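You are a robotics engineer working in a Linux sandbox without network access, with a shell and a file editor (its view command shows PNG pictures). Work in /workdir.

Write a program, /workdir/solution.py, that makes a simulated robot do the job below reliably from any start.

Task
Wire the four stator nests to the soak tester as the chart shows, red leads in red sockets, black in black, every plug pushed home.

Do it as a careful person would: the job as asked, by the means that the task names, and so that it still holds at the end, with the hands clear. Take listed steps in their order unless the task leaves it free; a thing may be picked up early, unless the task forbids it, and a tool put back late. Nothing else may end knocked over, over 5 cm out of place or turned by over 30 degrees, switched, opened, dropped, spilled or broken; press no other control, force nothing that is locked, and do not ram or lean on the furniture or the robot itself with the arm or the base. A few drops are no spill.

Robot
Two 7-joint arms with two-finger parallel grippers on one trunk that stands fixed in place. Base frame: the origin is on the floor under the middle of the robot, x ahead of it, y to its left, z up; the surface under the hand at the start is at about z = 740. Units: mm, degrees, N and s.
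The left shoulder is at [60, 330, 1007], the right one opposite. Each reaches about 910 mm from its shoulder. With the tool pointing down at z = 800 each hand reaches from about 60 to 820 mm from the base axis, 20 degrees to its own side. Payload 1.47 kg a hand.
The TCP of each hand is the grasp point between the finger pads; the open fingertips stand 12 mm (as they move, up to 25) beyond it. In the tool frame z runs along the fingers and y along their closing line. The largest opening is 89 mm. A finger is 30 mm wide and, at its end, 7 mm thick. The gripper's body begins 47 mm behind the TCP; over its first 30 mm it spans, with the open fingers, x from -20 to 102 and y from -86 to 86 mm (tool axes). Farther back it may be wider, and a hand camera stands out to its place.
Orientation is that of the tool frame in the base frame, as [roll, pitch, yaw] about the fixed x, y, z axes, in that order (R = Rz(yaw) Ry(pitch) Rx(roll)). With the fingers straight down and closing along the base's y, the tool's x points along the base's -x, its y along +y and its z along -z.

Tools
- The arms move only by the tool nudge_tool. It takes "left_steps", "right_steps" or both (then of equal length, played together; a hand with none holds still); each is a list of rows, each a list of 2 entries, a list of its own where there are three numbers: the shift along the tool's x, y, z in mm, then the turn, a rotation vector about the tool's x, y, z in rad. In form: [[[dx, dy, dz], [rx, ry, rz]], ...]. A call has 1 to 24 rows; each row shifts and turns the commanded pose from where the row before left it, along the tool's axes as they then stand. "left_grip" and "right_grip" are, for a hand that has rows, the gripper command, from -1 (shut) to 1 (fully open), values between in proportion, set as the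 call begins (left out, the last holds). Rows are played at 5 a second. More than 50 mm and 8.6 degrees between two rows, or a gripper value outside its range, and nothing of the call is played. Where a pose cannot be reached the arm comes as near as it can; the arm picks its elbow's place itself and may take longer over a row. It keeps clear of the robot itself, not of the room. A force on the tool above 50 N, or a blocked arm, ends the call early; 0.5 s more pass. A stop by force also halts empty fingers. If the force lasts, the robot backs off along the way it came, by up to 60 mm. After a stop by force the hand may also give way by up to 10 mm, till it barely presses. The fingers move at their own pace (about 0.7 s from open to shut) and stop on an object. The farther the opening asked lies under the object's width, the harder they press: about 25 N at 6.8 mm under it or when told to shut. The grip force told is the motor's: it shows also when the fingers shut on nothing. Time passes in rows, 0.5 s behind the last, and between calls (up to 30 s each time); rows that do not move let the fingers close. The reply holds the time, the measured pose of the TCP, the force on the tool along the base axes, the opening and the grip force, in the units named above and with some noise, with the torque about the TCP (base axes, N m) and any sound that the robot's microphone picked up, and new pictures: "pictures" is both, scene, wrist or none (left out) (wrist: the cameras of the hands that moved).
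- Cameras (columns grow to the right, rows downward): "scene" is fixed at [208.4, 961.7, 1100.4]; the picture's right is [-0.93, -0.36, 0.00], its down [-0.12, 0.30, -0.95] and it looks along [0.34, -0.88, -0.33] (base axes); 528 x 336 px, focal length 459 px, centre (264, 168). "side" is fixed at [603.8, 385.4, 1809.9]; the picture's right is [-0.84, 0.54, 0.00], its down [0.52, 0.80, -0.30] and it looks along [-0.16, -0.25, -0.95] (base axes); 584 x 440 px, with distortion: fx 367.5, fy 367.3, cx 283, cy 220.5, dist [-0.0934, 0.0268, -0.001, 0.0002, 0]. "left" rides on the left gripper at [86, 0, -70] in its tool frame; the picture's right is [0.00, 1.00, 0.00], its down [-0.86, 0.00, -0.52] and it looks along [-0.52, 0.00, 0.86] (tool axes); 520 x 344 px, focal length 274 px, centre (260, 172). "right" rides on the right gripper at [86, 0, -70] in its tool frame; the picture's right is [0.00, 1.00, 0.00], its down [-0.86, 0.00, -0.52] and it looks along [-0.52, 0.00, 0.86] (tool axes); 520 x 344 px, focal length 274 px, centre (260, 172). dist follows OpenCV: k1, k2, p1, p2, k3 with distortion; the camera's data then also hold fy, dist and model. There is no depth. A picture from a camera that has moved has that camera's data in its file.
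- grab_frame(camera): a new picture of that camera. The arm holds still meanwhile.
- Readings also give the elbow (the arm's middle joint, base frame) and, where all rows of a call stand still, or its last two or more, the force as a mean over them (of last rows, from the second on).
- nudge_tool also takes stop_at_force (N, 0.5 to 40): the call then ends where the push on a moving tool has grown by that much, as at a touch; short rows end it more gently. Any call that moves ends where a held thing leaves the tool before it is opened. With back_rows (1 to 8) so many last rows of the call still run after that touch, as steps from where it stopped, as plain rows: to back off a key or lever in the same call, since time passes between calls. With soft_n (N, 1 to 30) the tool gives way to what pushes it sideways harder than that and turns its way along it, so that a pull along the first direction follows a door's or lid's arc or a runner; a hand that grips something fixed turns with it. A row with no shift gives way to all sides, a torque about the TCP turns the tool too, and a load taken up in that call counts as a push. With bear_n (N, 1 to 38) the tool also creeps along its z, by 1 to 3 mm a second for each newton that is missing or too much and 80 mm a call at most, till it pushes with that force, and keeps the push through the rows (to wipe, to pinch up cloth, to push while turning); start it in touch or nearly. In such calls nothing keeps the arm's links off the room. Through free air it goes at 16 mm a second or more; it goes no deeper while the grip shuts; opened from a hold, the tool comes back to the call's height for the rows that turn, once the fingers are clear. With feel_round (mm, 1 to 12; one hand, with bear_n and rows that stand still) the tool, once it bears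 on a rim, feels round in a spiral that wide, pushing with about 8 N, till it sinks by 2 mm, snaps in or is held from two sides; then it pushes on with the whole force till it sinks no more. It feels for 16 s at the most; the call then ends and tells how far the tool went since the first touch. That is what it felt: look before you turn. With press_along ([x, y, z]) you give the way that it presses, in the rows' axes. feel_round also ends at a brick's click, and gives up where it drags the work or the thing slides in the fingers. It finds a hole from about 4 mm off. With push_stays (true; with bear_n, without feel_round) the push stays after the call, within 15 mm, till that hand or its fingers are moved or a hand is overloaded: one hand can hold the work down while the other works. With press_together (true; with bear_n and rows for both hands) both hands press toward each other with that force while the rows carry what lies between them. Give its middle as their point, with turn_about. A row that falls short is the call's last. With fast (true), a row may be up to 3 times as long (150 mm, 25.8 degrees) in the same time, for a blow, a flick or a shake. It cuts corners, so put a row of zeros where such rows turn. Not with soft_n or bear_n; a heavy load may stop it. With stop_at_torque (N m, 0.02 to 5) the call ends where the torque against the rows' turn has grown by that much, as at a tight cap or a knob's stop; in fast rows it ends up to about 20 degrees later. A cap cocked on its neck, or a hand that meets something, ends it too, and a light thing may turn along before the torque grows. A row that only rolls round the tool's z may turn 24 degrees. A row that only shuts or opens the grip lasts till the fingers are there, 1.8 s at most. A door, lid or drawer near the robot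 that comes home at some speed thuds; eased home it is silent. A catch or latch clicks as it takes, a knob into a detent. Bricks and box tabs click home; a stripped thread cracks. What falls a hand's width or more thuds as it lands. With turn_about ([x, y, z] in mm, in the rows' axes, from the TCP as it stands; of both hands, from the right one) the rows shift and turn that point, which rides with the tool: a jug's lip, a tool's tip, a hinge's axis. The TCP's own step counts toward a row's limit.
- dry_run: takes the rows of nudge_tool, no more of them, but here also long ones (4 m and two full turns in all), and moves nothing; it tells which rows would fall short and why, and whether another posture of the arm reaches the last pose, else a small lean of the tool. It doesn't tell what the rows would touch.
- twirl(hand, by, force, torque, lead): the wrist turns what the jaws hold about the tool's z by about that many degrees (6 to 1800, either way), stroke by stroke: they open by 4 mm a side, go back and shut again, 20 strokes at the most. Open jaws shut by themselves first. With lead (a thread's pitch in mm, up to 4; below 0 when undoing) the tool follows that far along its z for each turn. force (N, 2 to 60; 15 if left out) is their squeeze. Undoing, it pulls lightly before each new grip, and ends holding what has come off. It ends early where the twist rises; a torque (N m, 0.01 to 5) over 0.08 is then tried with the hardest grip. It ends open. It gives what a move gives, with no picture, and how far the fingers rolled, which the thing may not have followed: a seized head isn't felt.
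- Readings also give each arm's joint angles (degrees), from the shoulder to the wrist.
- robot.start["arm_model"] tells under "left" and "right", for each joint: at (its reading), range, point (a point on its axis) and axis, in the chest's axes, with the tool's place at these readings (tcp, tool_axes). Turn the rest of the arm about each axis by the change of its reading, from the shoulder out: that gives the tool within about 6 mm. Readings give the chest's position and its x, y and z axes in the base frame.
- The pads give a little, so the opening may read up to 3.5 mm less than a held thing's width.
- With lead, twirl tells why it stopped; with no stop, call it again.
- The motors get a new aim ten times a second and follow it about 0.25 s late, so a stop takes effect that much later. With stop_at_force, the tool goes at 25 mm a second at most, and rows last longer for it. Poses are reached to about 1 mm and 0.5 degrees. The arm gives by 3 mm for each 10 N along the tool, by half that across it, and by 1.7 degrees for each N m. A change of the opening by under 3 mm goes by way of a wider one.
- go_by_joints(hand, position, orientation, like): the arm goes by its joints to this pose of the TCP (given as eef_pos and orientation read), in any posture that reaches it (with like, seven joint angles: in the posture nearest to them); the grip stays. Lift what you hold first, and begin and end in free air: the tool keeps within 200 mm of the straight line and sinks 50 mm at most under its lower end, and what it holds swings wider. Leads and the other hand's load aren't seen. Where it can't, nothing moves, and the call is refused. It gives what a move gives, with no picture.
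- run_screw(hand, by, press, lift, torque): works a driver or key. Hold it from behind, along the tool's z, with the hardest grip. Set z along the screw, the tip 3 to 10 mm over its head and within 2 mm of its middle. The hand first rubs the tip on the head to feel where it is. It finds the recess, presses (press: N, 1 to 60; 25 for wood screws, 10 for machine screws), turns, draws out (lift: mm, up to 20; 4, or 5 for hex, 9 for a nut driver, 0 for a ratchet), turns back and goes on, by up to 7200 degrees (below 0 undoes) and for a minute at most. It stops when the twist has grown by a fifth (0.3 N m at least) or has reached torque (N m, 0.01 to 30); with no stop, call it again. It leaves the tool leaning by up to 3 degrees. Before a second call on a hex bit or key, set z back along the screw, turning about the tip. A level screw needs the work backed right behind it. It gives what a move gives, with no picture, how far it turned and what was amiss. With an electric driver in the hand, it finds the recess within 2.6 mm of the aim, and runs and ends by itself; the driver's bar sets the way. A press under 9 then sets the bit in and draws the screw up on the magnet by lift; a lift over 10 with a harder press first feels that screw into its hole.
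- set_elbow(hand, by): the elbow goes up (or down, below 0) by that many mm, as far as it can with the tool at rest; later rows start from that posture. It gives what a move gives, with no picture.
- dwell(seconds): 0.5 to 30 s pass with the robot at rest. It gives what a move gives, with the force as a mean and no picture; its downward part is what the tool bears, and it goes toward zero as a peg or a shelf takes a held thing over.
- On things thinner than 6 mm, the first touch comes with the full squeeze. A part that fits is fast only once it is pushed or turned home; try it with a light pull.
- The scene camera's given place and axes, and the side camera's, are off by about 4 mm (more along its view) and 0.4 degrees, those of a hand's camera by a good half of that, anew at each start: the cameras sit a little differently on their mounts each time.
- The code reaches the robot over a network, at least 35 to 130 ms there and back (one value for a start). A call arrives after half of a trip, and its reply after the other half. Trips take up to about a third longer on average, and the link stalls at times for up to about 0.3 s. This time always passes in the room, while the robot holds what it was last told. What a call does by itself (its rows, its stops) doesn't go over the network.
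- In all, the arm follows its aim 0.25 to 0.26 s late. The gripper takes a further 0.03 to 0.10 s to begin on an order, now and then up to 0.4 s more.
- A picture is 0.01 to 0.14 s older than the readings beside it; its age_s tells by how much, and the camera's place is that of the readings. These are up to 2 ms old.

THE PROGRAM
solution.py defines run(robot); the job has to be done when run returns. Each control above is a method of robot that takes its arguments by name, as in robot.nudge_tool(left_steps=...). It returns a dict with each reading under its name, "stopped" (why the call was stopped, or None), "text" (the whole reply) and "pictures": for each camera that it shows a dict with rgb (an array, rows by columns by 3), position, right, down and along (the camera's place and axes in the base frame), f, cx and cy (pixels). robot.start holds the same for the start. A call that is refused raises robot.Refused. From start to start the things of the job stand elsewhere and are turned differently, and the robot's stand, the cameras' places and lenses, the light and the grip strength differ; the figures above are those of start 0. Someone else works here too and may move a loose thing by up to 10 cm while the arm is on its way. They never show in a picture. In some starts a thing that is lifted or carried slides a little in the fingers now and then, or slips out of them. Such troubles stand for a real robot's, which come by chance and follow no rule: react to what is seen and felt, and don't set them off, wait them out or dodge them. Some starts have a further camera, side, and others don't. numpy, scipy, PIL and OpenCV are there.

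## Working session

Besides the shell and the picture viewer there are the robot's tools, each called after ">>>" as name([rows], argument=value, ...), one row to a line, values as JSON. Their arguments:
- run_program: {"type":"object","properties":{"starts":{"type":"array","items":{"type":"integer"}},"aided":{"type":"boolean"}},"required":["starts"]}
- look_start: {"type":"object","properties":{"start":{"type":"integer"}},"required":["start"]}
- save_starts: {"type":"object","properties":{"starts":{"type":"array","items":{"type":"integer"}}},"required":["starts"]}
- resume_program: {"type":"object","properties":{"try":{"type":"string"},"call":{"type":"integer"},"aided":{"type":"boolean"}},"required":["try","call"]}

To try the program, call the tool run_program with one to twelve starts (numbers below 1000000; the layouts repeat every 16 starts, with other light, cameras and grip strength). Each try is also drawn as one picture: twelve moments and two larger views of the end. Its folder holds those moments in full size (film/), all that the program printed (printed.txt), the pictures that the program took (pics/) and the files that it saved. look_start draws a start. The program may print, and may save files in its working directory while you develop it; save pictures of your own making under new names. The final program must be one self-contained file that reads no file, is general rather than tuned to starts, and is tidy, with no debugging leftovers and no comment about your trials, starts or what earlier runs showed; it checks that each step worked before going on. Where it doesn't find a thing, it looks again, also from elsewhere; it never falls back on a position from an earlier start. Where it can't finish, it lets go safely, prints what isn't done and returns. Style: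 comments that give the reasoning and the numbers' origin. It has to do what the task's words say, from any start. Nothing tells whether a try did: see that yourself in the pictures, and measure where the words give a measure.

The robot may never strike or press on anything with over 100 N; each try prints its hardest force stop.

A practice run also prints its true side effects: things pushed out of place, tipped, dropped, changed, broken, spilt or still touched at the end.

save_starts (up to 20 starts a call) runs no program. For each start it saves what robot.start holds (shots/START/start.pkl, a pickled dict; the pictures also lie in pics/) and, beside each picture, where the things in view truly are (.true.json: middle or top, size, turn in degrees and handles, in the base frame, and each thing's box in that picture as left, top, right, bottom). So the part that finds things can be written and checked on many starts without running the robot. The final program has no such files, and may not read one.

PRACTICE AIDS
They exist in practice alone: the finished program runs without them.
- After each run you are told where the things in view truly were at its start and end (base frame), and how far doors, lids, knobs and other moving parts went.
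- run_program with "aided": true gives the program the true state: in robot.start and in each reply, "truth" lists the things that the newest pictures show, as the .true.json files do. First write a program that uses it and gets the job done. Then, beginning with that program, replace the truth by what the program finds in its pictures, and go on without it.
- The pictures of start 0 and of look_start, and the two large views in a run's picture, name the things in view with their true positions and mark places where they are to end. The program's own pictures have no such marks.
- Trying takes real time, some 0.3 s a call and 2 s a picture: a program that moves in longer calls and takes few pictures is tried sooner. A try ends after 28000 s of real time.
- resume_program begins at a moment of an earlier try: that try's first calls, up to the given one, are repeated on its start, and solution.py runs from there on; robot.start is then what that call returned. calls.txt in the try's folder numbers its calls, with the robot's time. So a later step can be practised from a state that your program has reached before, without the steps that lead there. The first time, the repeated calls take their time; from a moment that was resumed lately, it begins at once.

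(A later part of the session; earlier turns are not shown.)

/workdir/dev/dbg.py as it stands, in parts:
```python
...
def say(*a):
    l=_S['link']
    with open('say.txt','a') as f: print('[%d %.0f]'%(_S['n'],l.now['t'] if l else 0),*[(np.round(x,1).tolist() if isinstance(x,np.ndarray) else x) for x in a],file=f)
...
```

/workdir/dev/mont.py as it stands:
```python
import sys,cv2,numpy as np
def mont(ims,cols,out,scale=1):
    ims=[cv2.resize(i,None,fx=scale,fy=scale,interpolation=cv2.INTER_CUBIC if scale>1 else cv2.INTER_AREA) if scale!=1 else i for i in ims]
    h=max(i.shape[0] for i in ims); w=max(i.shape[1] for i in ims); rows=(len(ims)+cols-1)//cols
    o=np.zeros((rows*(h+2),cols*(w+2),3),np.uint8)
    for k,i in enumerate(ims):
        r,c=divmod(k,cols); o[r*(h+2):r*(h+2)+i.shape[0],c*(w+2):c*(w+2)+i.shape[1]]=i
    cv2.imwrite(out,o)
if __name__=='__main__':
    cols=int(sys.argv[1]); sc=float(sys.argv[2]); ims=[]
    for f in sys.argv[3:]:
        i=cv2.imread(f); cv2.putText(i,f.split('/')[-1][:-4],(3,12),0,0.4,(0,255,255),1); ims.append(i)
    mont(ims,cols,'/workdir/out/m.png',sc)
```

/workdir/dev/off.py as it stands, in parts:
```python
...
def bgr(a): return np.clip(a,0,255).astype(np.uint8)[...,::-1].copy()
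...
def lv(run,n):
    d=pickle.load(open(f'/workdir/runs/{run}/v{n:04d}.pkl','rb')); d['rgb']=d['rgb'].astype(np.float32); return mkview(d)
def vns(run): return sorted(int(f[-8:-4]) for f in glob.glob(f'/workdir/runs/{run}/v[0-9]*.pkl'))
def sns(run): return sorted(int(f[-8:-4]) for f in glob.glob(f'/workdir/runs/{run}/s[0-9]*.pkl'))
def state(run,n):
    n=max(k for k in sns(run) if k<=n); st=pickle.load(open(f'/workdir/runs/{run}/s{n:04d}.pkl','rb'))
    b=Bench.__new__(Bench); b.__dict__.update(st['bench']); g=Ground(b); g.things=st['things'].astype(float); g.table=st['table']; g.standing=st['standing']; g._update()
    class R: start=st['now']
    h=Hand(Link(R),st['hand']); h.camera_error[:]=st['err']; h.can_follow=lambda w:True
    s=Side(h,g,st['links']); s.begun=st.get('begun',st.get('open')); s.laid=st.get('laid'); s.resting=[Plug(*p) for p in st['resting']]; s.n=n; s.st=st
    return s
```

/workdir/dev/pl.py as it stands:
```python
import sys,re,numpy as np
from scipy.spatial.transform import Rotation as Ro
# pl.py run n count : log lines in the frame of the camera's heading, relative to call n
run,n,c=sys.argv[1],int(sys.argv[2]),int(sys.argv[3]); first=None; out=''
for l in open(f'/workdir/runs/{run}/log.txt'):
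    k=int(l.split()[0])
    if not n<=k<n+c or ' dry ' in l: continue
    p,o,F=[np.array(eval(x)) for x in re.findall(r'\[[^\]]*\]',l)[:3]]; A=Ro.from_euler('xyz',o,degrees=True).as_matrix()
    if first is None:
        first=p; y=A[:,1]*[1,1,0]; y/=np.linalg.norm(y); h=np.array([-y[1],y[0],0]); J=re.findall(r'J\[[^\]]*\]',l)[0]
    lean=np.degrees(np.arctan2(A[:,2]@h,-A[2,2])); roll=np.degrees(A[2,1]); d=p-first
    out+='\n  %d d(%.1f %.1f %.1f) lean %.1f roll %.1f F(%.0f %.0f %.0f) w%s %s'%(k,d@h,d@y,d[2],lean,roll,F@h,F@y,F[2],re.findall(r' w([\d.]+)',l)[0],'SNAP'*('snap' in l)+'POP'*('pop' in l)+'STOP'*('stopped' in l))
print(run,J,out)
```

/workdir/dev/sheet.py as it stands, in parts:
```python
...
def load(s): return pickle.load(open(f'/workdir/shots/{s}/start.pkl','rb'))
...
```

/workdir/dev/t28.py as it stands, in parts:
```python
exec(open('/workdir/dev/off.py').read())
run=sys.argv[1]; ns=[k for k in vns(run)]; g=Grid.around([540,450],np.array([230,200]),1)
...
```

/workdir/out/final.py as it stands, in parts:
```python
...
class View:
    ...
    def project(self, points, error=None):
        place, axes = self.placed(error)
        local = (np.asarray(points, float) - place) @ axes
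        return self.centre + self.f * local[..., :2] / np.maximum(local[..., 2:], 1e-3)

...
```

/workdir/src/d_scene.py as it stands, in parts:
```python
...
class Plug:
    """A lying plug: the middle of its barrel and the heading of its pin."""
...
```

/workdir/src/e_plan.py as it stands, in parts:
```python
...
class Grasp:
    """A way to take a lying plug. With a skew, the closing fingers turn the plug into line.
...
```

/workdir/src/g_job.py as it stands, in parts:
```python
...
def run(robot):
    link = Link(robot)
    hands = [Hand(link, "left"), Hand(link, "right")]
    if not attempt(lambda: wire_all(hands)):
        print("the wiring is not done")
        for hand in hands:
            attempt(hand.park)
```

```bash
cd /workdir && python3 - <<'EOF'
import pickle,glob,cv2,sys,numpy as np
sys.path.insert(0,'dev'); from mont import mont
def near(run,n):
    fs=sorted(glob.glob(f'runs/{run}/v[0-9]*.pkl')); ns=[int(f[-8:-4]) for f in fs]; k=max(i for i,m in enumerate(ns) if m<=n)
    i=pickle.load(open(fs[k],'rb'))['rgb'][...,::-1].copy(); cv2.putText(i,f'{run[9:]} {ns[k]}',(3,16),0,0.6,(0,255,255),2); return i
L=[('024_start104',n) for n in (804,809,898,903)]+[('024_start107',n) for n in (238,241,540,552,385,390)]+[('024_start105',n) for n in (205,208)]
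mont([near(*a) for a in L],4,'out/m.png',0.92)
EOF
```

```text
(no output)
```

View /workdir/out/m.png

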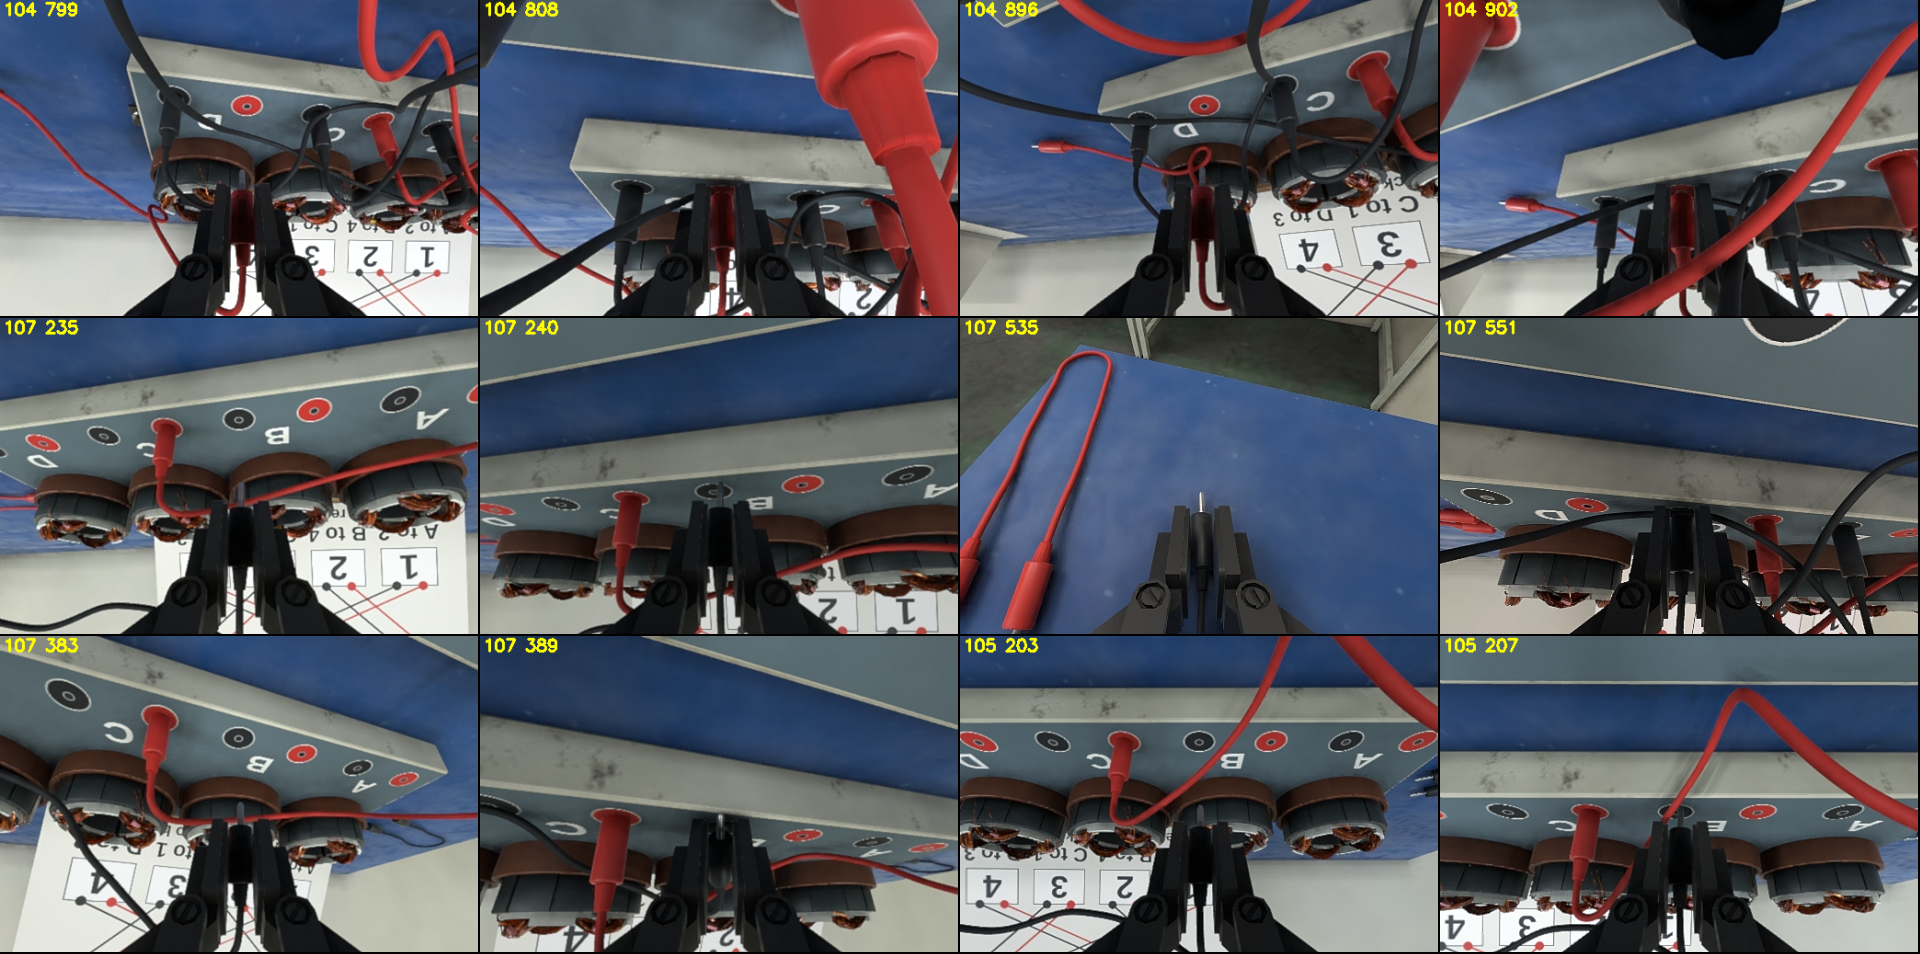

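```bash
cd /workdir && cat > dev/vv.py <<'EOF'
import pickle,glob,cv2,sys,numpy as np
sys.path.insert(0,'/workdir/dev'); from mont import mont
# vv.py cols scale run n n run n ...
def near(run,n):
    fs=sorted(glob.glob(f'/workdir/runs/{run}/v[0-9]*.pkl')); ns=[int(f[-8:-4]) for f in fs]; k=max(i for i,m in enumerate(ns) if m<=n)
    i=pickle.load(open(fs[k],'rb'))['rgb'][...,::-1].copy(); cv2.putText(i,f'{run[9:]} {ns[k]}',(3,16),0,0.6,(0,255,255),2); return i
L=[]
for a in sys.argv[3:]:
    if a.isdigit(): L.append(near(run,int(a)))
    else: run=a
mont(L,int(sys.argv[1]),'/workdir/out/m.png',float(sys.argv[2]))
EOF
python3 dev/vv.py 4 0.92 024_start109 892 899 968 1136 1160 1412 1440 1506 1531 1605 1642 1128; grep -E "^(154[0-6]|161[4-9]|1620) " runs/024_start109/log.txt | cut -c1-130; grep -E "^(87[6-9]|88[0-4]) " runs/024_start109/log.txt | cut -c1-190
```

```text
1540 3050.3 nudge r n=2 [628.6, -292.8, 783.3] [179.8, -20.4, -75.1] F[0.5, 0.8, -0.1] w12.4 J[50, 43, -46, 106, 14, 41, 78] 
1541 3052.4 nudge r n=8 [628.5, -292.9, 769.6] [179.9, -20.4, -75.1] F[-0.1, 0.8, 1.2] w12.4 J[49, 45, -44, 106, 14, 39, 78] stopp
1542 3053.2 nudge r n=1 [628.0, -293.9, 770.6] [179.8, -20.4, -75.1] F[0.1, 0.1, -0.4] w12.4 J[49, 45, -44, 107, 14, 39, 78] 
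1543 3054.2 nudge r n=1 [628.0, -293.9, 770.7] [179.8, -20.4, -75.1] F[-1.0, -0.4, -0.4] w17.2 J[49, 45, -44, 107, 14, 39, 78] 
1544 3056.8 nudge r n=10 [625.9, -280.6, 766.9] [-179.0, -60.0, -75.8] F[0.4, 0.9, -0.7] w17.2 J[72, 73, -60, 101, 0, 47, 107] 
1545 3057.8 nudge r n=2 [624.7, -281.0, 765.9] [180.0, -59.7, -75.1] F[0.3, -0.2, 0.3] w17.2 J[72, 72, -60, 101, 0, 47, 106] 
1546 3058.8 nudge r n=1 [624.7, -281.0, 765.9] [179.5, -60.2, -74.6] F[0.0, 0.1, -0.2] w0.0 J[72, 73, -60, 100, -1, 47, 106] 
1614 3174.9 nudge r n=8 [627.9, -293.3, 768.9] [-179.7, -20.0, -75.1] F[0.3, -0.9, 0.4] w12.2 J[65, 65, -67, 104, 50, 51, 57] stop
1615 3175.7 nudge r n=1 [627.7, -293.3, 769.6] [-179.7, -20.0, -75.1] F[0.7, 0.1, -0.1] w12.2 J[65, 65, -67, 104, 50, 51, 57] 
1616 3176.7 nudge r n=1 [627.7, -293.3, 769.6] [-179.7, -20.0, -75.1] F[-0.3, 0.1, -0.8] w17.1 J[65, 65, -67, 104, 50, 51, 57] 
1617 3179.4 nudge r n=10 [624.5, -280.4, 766.9] [-180.0, -60.0, -75.1] F[0.2, 0.6, 0.5] w17.1 J[81, 94, -76, 99, 34, 54, 85] 
1618 3180.3 nudge r n=2 [625.2, -281.6, 766.6] [-180.0, -59.9, -75.1] F[-0.3, -1.0, -0.4] w17.1 J[80, 94, -76, 99, 34, 53, 85] 
1619 3181.3 nudge r n=2 [625.5, -281.3, 765.8] [180.0, -59.9, -74.6] F[0.3, -0.4, -0.1] w17.1 J[81, 94, -75, 99, 34, 53, 84] 
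1620 3182.3 nudge r n=1 [625.5, -281.4, 765.9] [180.0, -59.9, -74.7] F[-0.4, -0.3, 0.1] w0.0 J[81, 94, -75, 99, 34, 53, 84] 
876 1741.4 nudge r n=3 [648.4, 137.8, 914.9] [-179.9, 30.1, -160.1] F[-0.4, 0.0, -0.4] w12.2 J[45, 41, -7, 78, -11, 33, -151] 
877 dry ok
878 1745.5 nudge r n=17 [715.0, -171.8, 787.5] [179.7, 30.3, 160.3] F[-1.0, 0.3, -0.2] w12.2 J[37, 43, -24, 101, -12, 15, -127] 
879 1746.5 nudge r n=1 [715.0, -172.1, 787.8] [179.7, 30.3, 160.3] F[0.4, 0.3, -0.4] w28.0 J[37, 43, -24, 101, -12, 15, -127] 
880 dry ok
881 1748.0 nudge r n=4 [699.8, -168.8, 869.5] [179.7, 30.3, 160.3] F[0.6, 0.8, -1.1] w28.0 J[40, 32, -25, 104, -14, 24, -128] 
882 dry ok
883 1749.5 nudge r n=4 [698.8, -168.8, 964.3] [179.7, 30.3, 160.3] F[0.2, 0.3, -0.8] w28.0 J[41, 23, -27, 100, -14, 36, -132] heard: thud
884 dry ok
```

View /workdir/out/m.png

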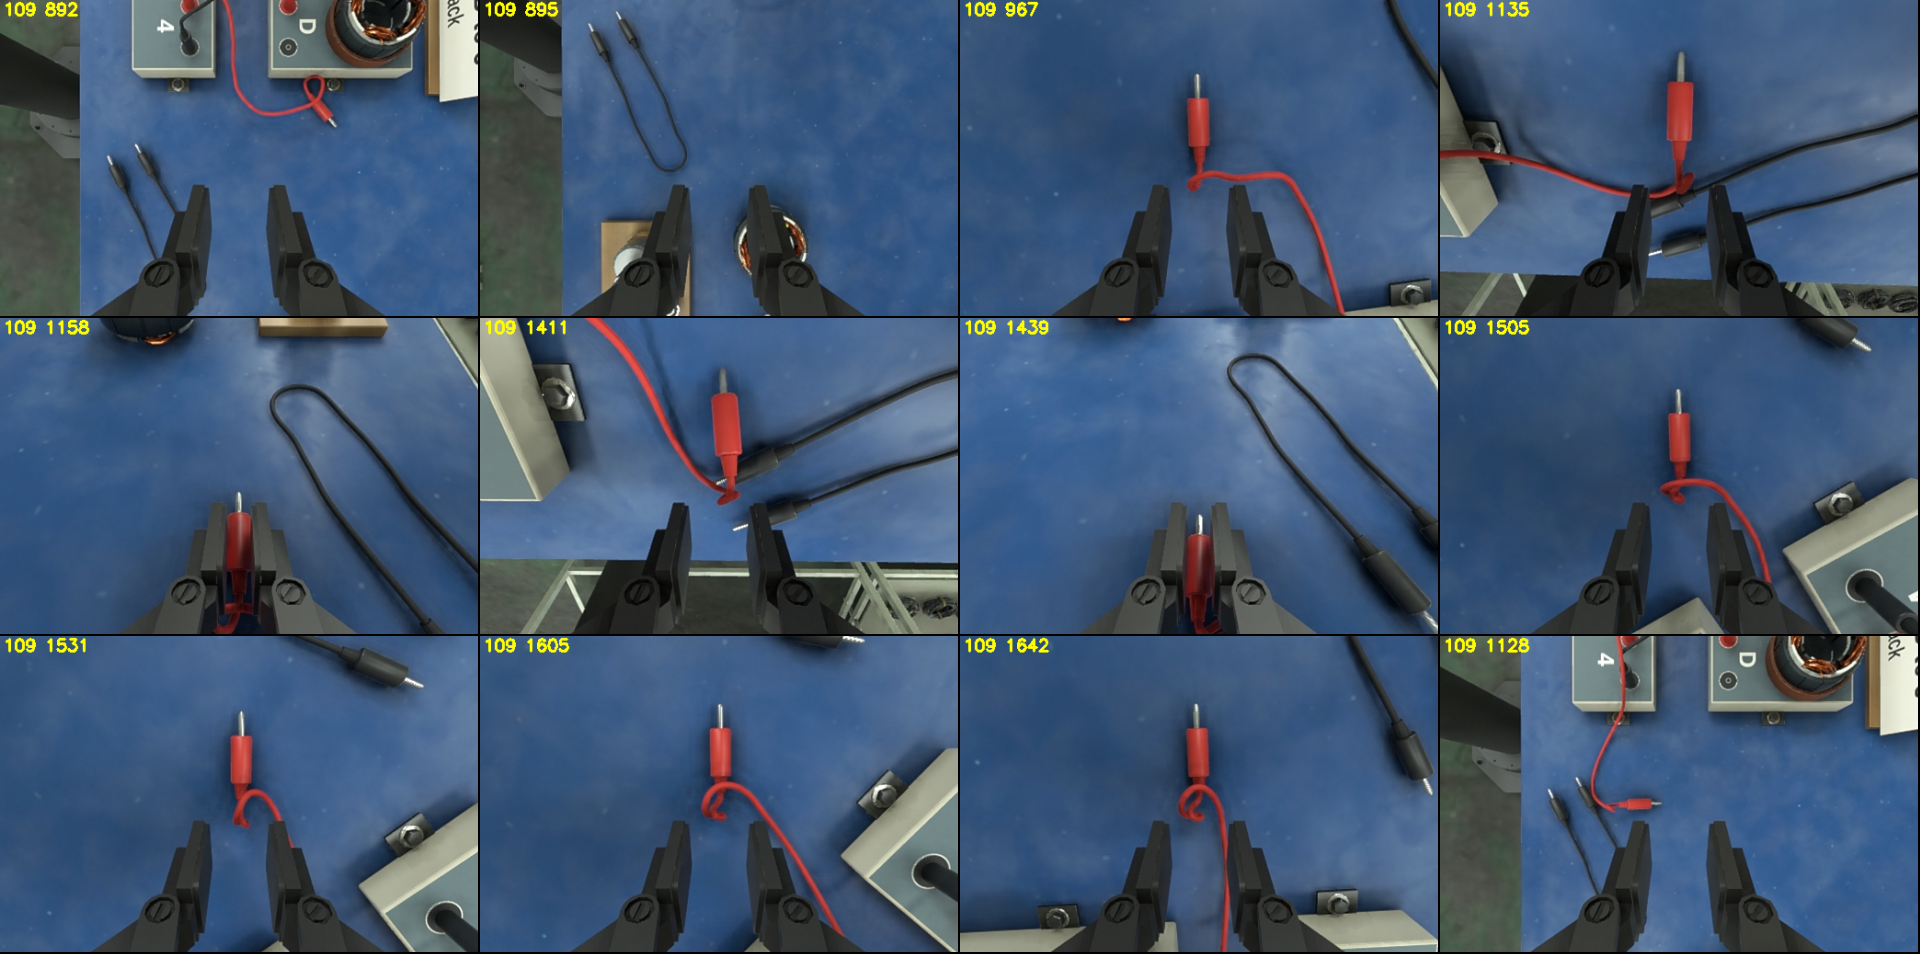

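```bash
cd /workdir && python3 - <<'EOF'
import glob,re,collections,numpy as np
rows=[]
for f in sorted(glob.glob('runs/020_*/say.txt')+glob.glob('runs/024_*/say.txt')):
    run=f.split('/')[1][9:]; cur=None; seen=set()
    for l in open(f):
        m=re.match(r'\[(\d+) \d+\] (\S+)(.*)',l)
        if not m: continue
        n,k,r=m.groups(); v=[float(x) for x in re.findall(r'-?\d[\d.]*',r)]
        if k=='CARRY': s=r.split(' psi')[0]; cur=dict(run=run,n=n,s=s,ev=[],rep=s in seen); seen.add(s); rows.append(cur)
        elif k=='push': cur['ev'].append(('L' if v[0]<10 else 'H',v[1],v[2],'True' in r))
        elif k=='wipe': cur['ev'].append(('W',v[0],v[1],False))
        elif k=='regrip': cur['ev'].append(('R',v[0],0,False))
first=[r for r in rows if not r['rep']]
ok=[r for r in first if sum(e[0]=='L' for e in r['ev'])==1 and r['ev'][-1][3] and not any(e[0]=='R' for e in r['ev'])]
print(len(first),len(ok),'wiped first',sum(r['ev'][0][0]=='W' for r in ok))
L=np.array([e[1:3] for r in ok for e in r['ev'] if e[0]=='L']); print('beside',np.percentile(L[:,0],[50,90,99,100]),'depth',np.percentile(L[:,1],[0,1,10,50,90,100]))
H=np.array([r['ev'][-1][1:3] for r in ok]); print('home',np.percentile(H[:,1],[0,1,10,50,90,100]))
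print('second hard push needed',sum(sum(e[0]=='H' and not e[3] for e in r['ev'])>0 for r in ok))
print(collections.Counter(r['s'] for r in first if r not in ok))
for r in first:
    if r not in ok: print(r['run'],r['n'],r['s'],' '.join('%s%g,%g%s'%(e[0],e[1],e[2],'!'*e[3]) for e in r['ev'])[:230])
EOF
```

```text
253 245 wiped first 9
beside [1.4   2.6   3.724 5.   ] depth [ 7.2    8.032 10.    11.3   12.6   14.1  ]
home [14.1   14.244 14.9   15.6   16.66  18.9  ]
second hard push needed 3
Counter({' red D': 2, ' red B': 2, ' black B': 2, ' red 1': 1, ' black C': 1})
32 344  red D L0.7,10.7 H2.4,12.7 H3,13 R4,0 H0.3,13.8 H0.1,14.5 R-4,0 W1,-3.6 L1.8,11 H1.1,14.2! H1.9,14.7!
39 359  red B L0.5,2.5 W1,-2.7 L6.3,12.4 H5.3,13 H4.4,13.6
47 249  red 1 L0.9,13.1 H4,16.4 H6.7,16.7
104 797  red D L2.6,11.8 H2.8,13.3 H0.1,14.1 R4,0 H1.6,15.2 H1.2,15.7 R-4,0 W1,-2.8 L5.9,3.6 W-1,-3.6 L5.9,10.1 H5.8,10.2 H4.7,10.4
105 199  black B L3.5,2.5 W1,-2.4 L6.4,7.1 H6.4,9.8 H6.7,11.4
107 231  black B L4.1,4.2 W1,-4.1 L5.1,0.1 W-1,-0.2 L5.7,-0.1 W1,-0 L6,-0.2
107 537  black C W-1,0.7 L1.2,9.9 H0.3,12.7 H0.7,13.7 R4,0 H1.5,15.8 H1.5,17 R-4,0 W1,-3.9 L3.9,7.6 H1.2,11.6 H2.1,11.6 R4,0 H1.6,13.1 H1.6,13.8 R-4,0 W-1,-2.1 L1.3,8 H0.6,9.6 H1.1,9.8 R4,0 H2.8,13.8 H2.9,13.8 R-4,0 W1,0.3 L2.6,9.3 H2.9,10.7 H2.8,
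109 591  red B L2.3,10.7 H2.6,12.9 H2.9,13.2 R4,0 H1.4,13.9 H1.9,14.3 R-4,0 W1,-3.5 L2.1,7.1 H0.6,11.5 H4.4,11.2 R4,0 H1.2,17.4 H0.4,16.6 R-4,0 W-1,-2.8 L1.4,8.8 H2.7,9.6 H3.2,9.9 R4,0 H1.3,11.8 H0.9,12.3 R-4,0 W1,1.1 L5.1,1.1
```

```bash
cd /workdir && cat > dev/t29.py <<'EOF'
exec(open('/workdir/dev/off.py').read())
ims=[]
def sock(name):
    c=0 if name[0]=='r' else 1; k=name[-1]
    return (0,2*'1234'.index(k)+c) if k in '1234' else (1,2*'ABCD'.index(k)+c)
for a in sys.argv[1:]:
    if '_start' in a: run=a; continue
    if not a.isdigit(): s=sock(a); continue
    n=max(k for k in vns(run) if k<=int(a)); v=lv(run,n); S=state(run,n); hole=S.bench.sockets[s]
    hold=Grasp(Plug(None,hole,0)).hold; tip=v.tcp+v.tool@hold.tip; ax=v.tool@hold.axis
    im=cv2.resize(bgr(v.rgb[130:290,200:320]*1.7),None,fx=3.2,fy=3.2,interpolation=cv2.INTER_CUBIC)
    for p,c in ((hole,(0,255,0)),(tip,(0,255,255)),(tip-14*ax,(255,255,0)),(tip-42*ax,(255,255,0))):
        q=(v.project(p)-[200,130]+0.5)*3.2; cv2.circle(im,tuple(int(x) for x in q),2,c,-1)
    cv2.putText(im,f'{run[9:]} {n} {np.round(tip-hole,1)}',(3,16),0,0.55,(0,255,255),2); ims.append(im)
mont(ims,5,'/workdir/out/m.png',1)
EOF
python3 dev/t29.py 024_start107 bB 227 235 240 252 262 024_start105 bB 195 203 207 222 020_start39 rB 367; python3 dev/pl.py 024_start107 234 12;  python3 dev/pl.py 024_start105 202 10
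```

```text
024_start107 J[55, 46, -20, 77, -15, 40, -116] 
  234 d(0.0 0.0 0.0) lean -30.2 roll 0.3 F(0 0 -1) w12.6 
  236 d(-1.7 -0.0 -46.3) lean -30.1 roll -0.3 F(-0 -1 1) w12.6 
  237 d(0.2 -0.3 -46.7) lean -29.8 roll -0.0 F(1 0 -1) w12.6 
  238 d(-0.6 0.2 -46.7) lean -30.2 roll 0.3 F(0 0 1) w12.6 
  239 d(1.3 4.0 -51.9) lean -30.4 roll -0.1 F(2 -3 7) w12.0 
  241 d(2.4 5.4 -32.0) lean -30.4 roll -0.1 F(-0 -1 2) w12.0 
  242 d(-0.8 -0.4 0.9) lean -30.1 roll 0.3 F(1 0 -0) w12.0 
  244 d(-2.0 -12.4 -42.1) lean -30.0 roll -0.3 F(0 -0 -0) w12.0 
  245 d(-2.9 -13.0 -51.6) lean -30.0 roll -0.3 F(0 -1 1) w12.0 STOP
024_start105 J[173, -63, -102, 99, -96, 76, -86] 
  202 d(0.0 0.0 0.0) lean -30.5 roll 0.0 F(-0 0 0) w12.3 
  204 d(1.1 -0.8 -45.5) lean -30.1 roll -0.3 F(0 -0 -0) w12.3 
  205 d(1.0 -1.1 -46.5) lean -29.7 roll 0.2 F(0 0 0) w12.3 
  206 d(3.1 1.5 -49.9) lean -30.4 roll 0.2 F(0 -3 7) w12.3 
  208 d(3.8 2.7 -29.5) lean -30.1 roll 0.4 F(0 -0 -1) w12.3 
  209 d(0.5 -0.2 1.2) lean -30.1 roll -0.3 F(-0 0 0) w12.3 
  211 d(1.1 -13.3 -40.6) lean -30.4 roll -0.0 F(-0 0 1) w12.3 
```

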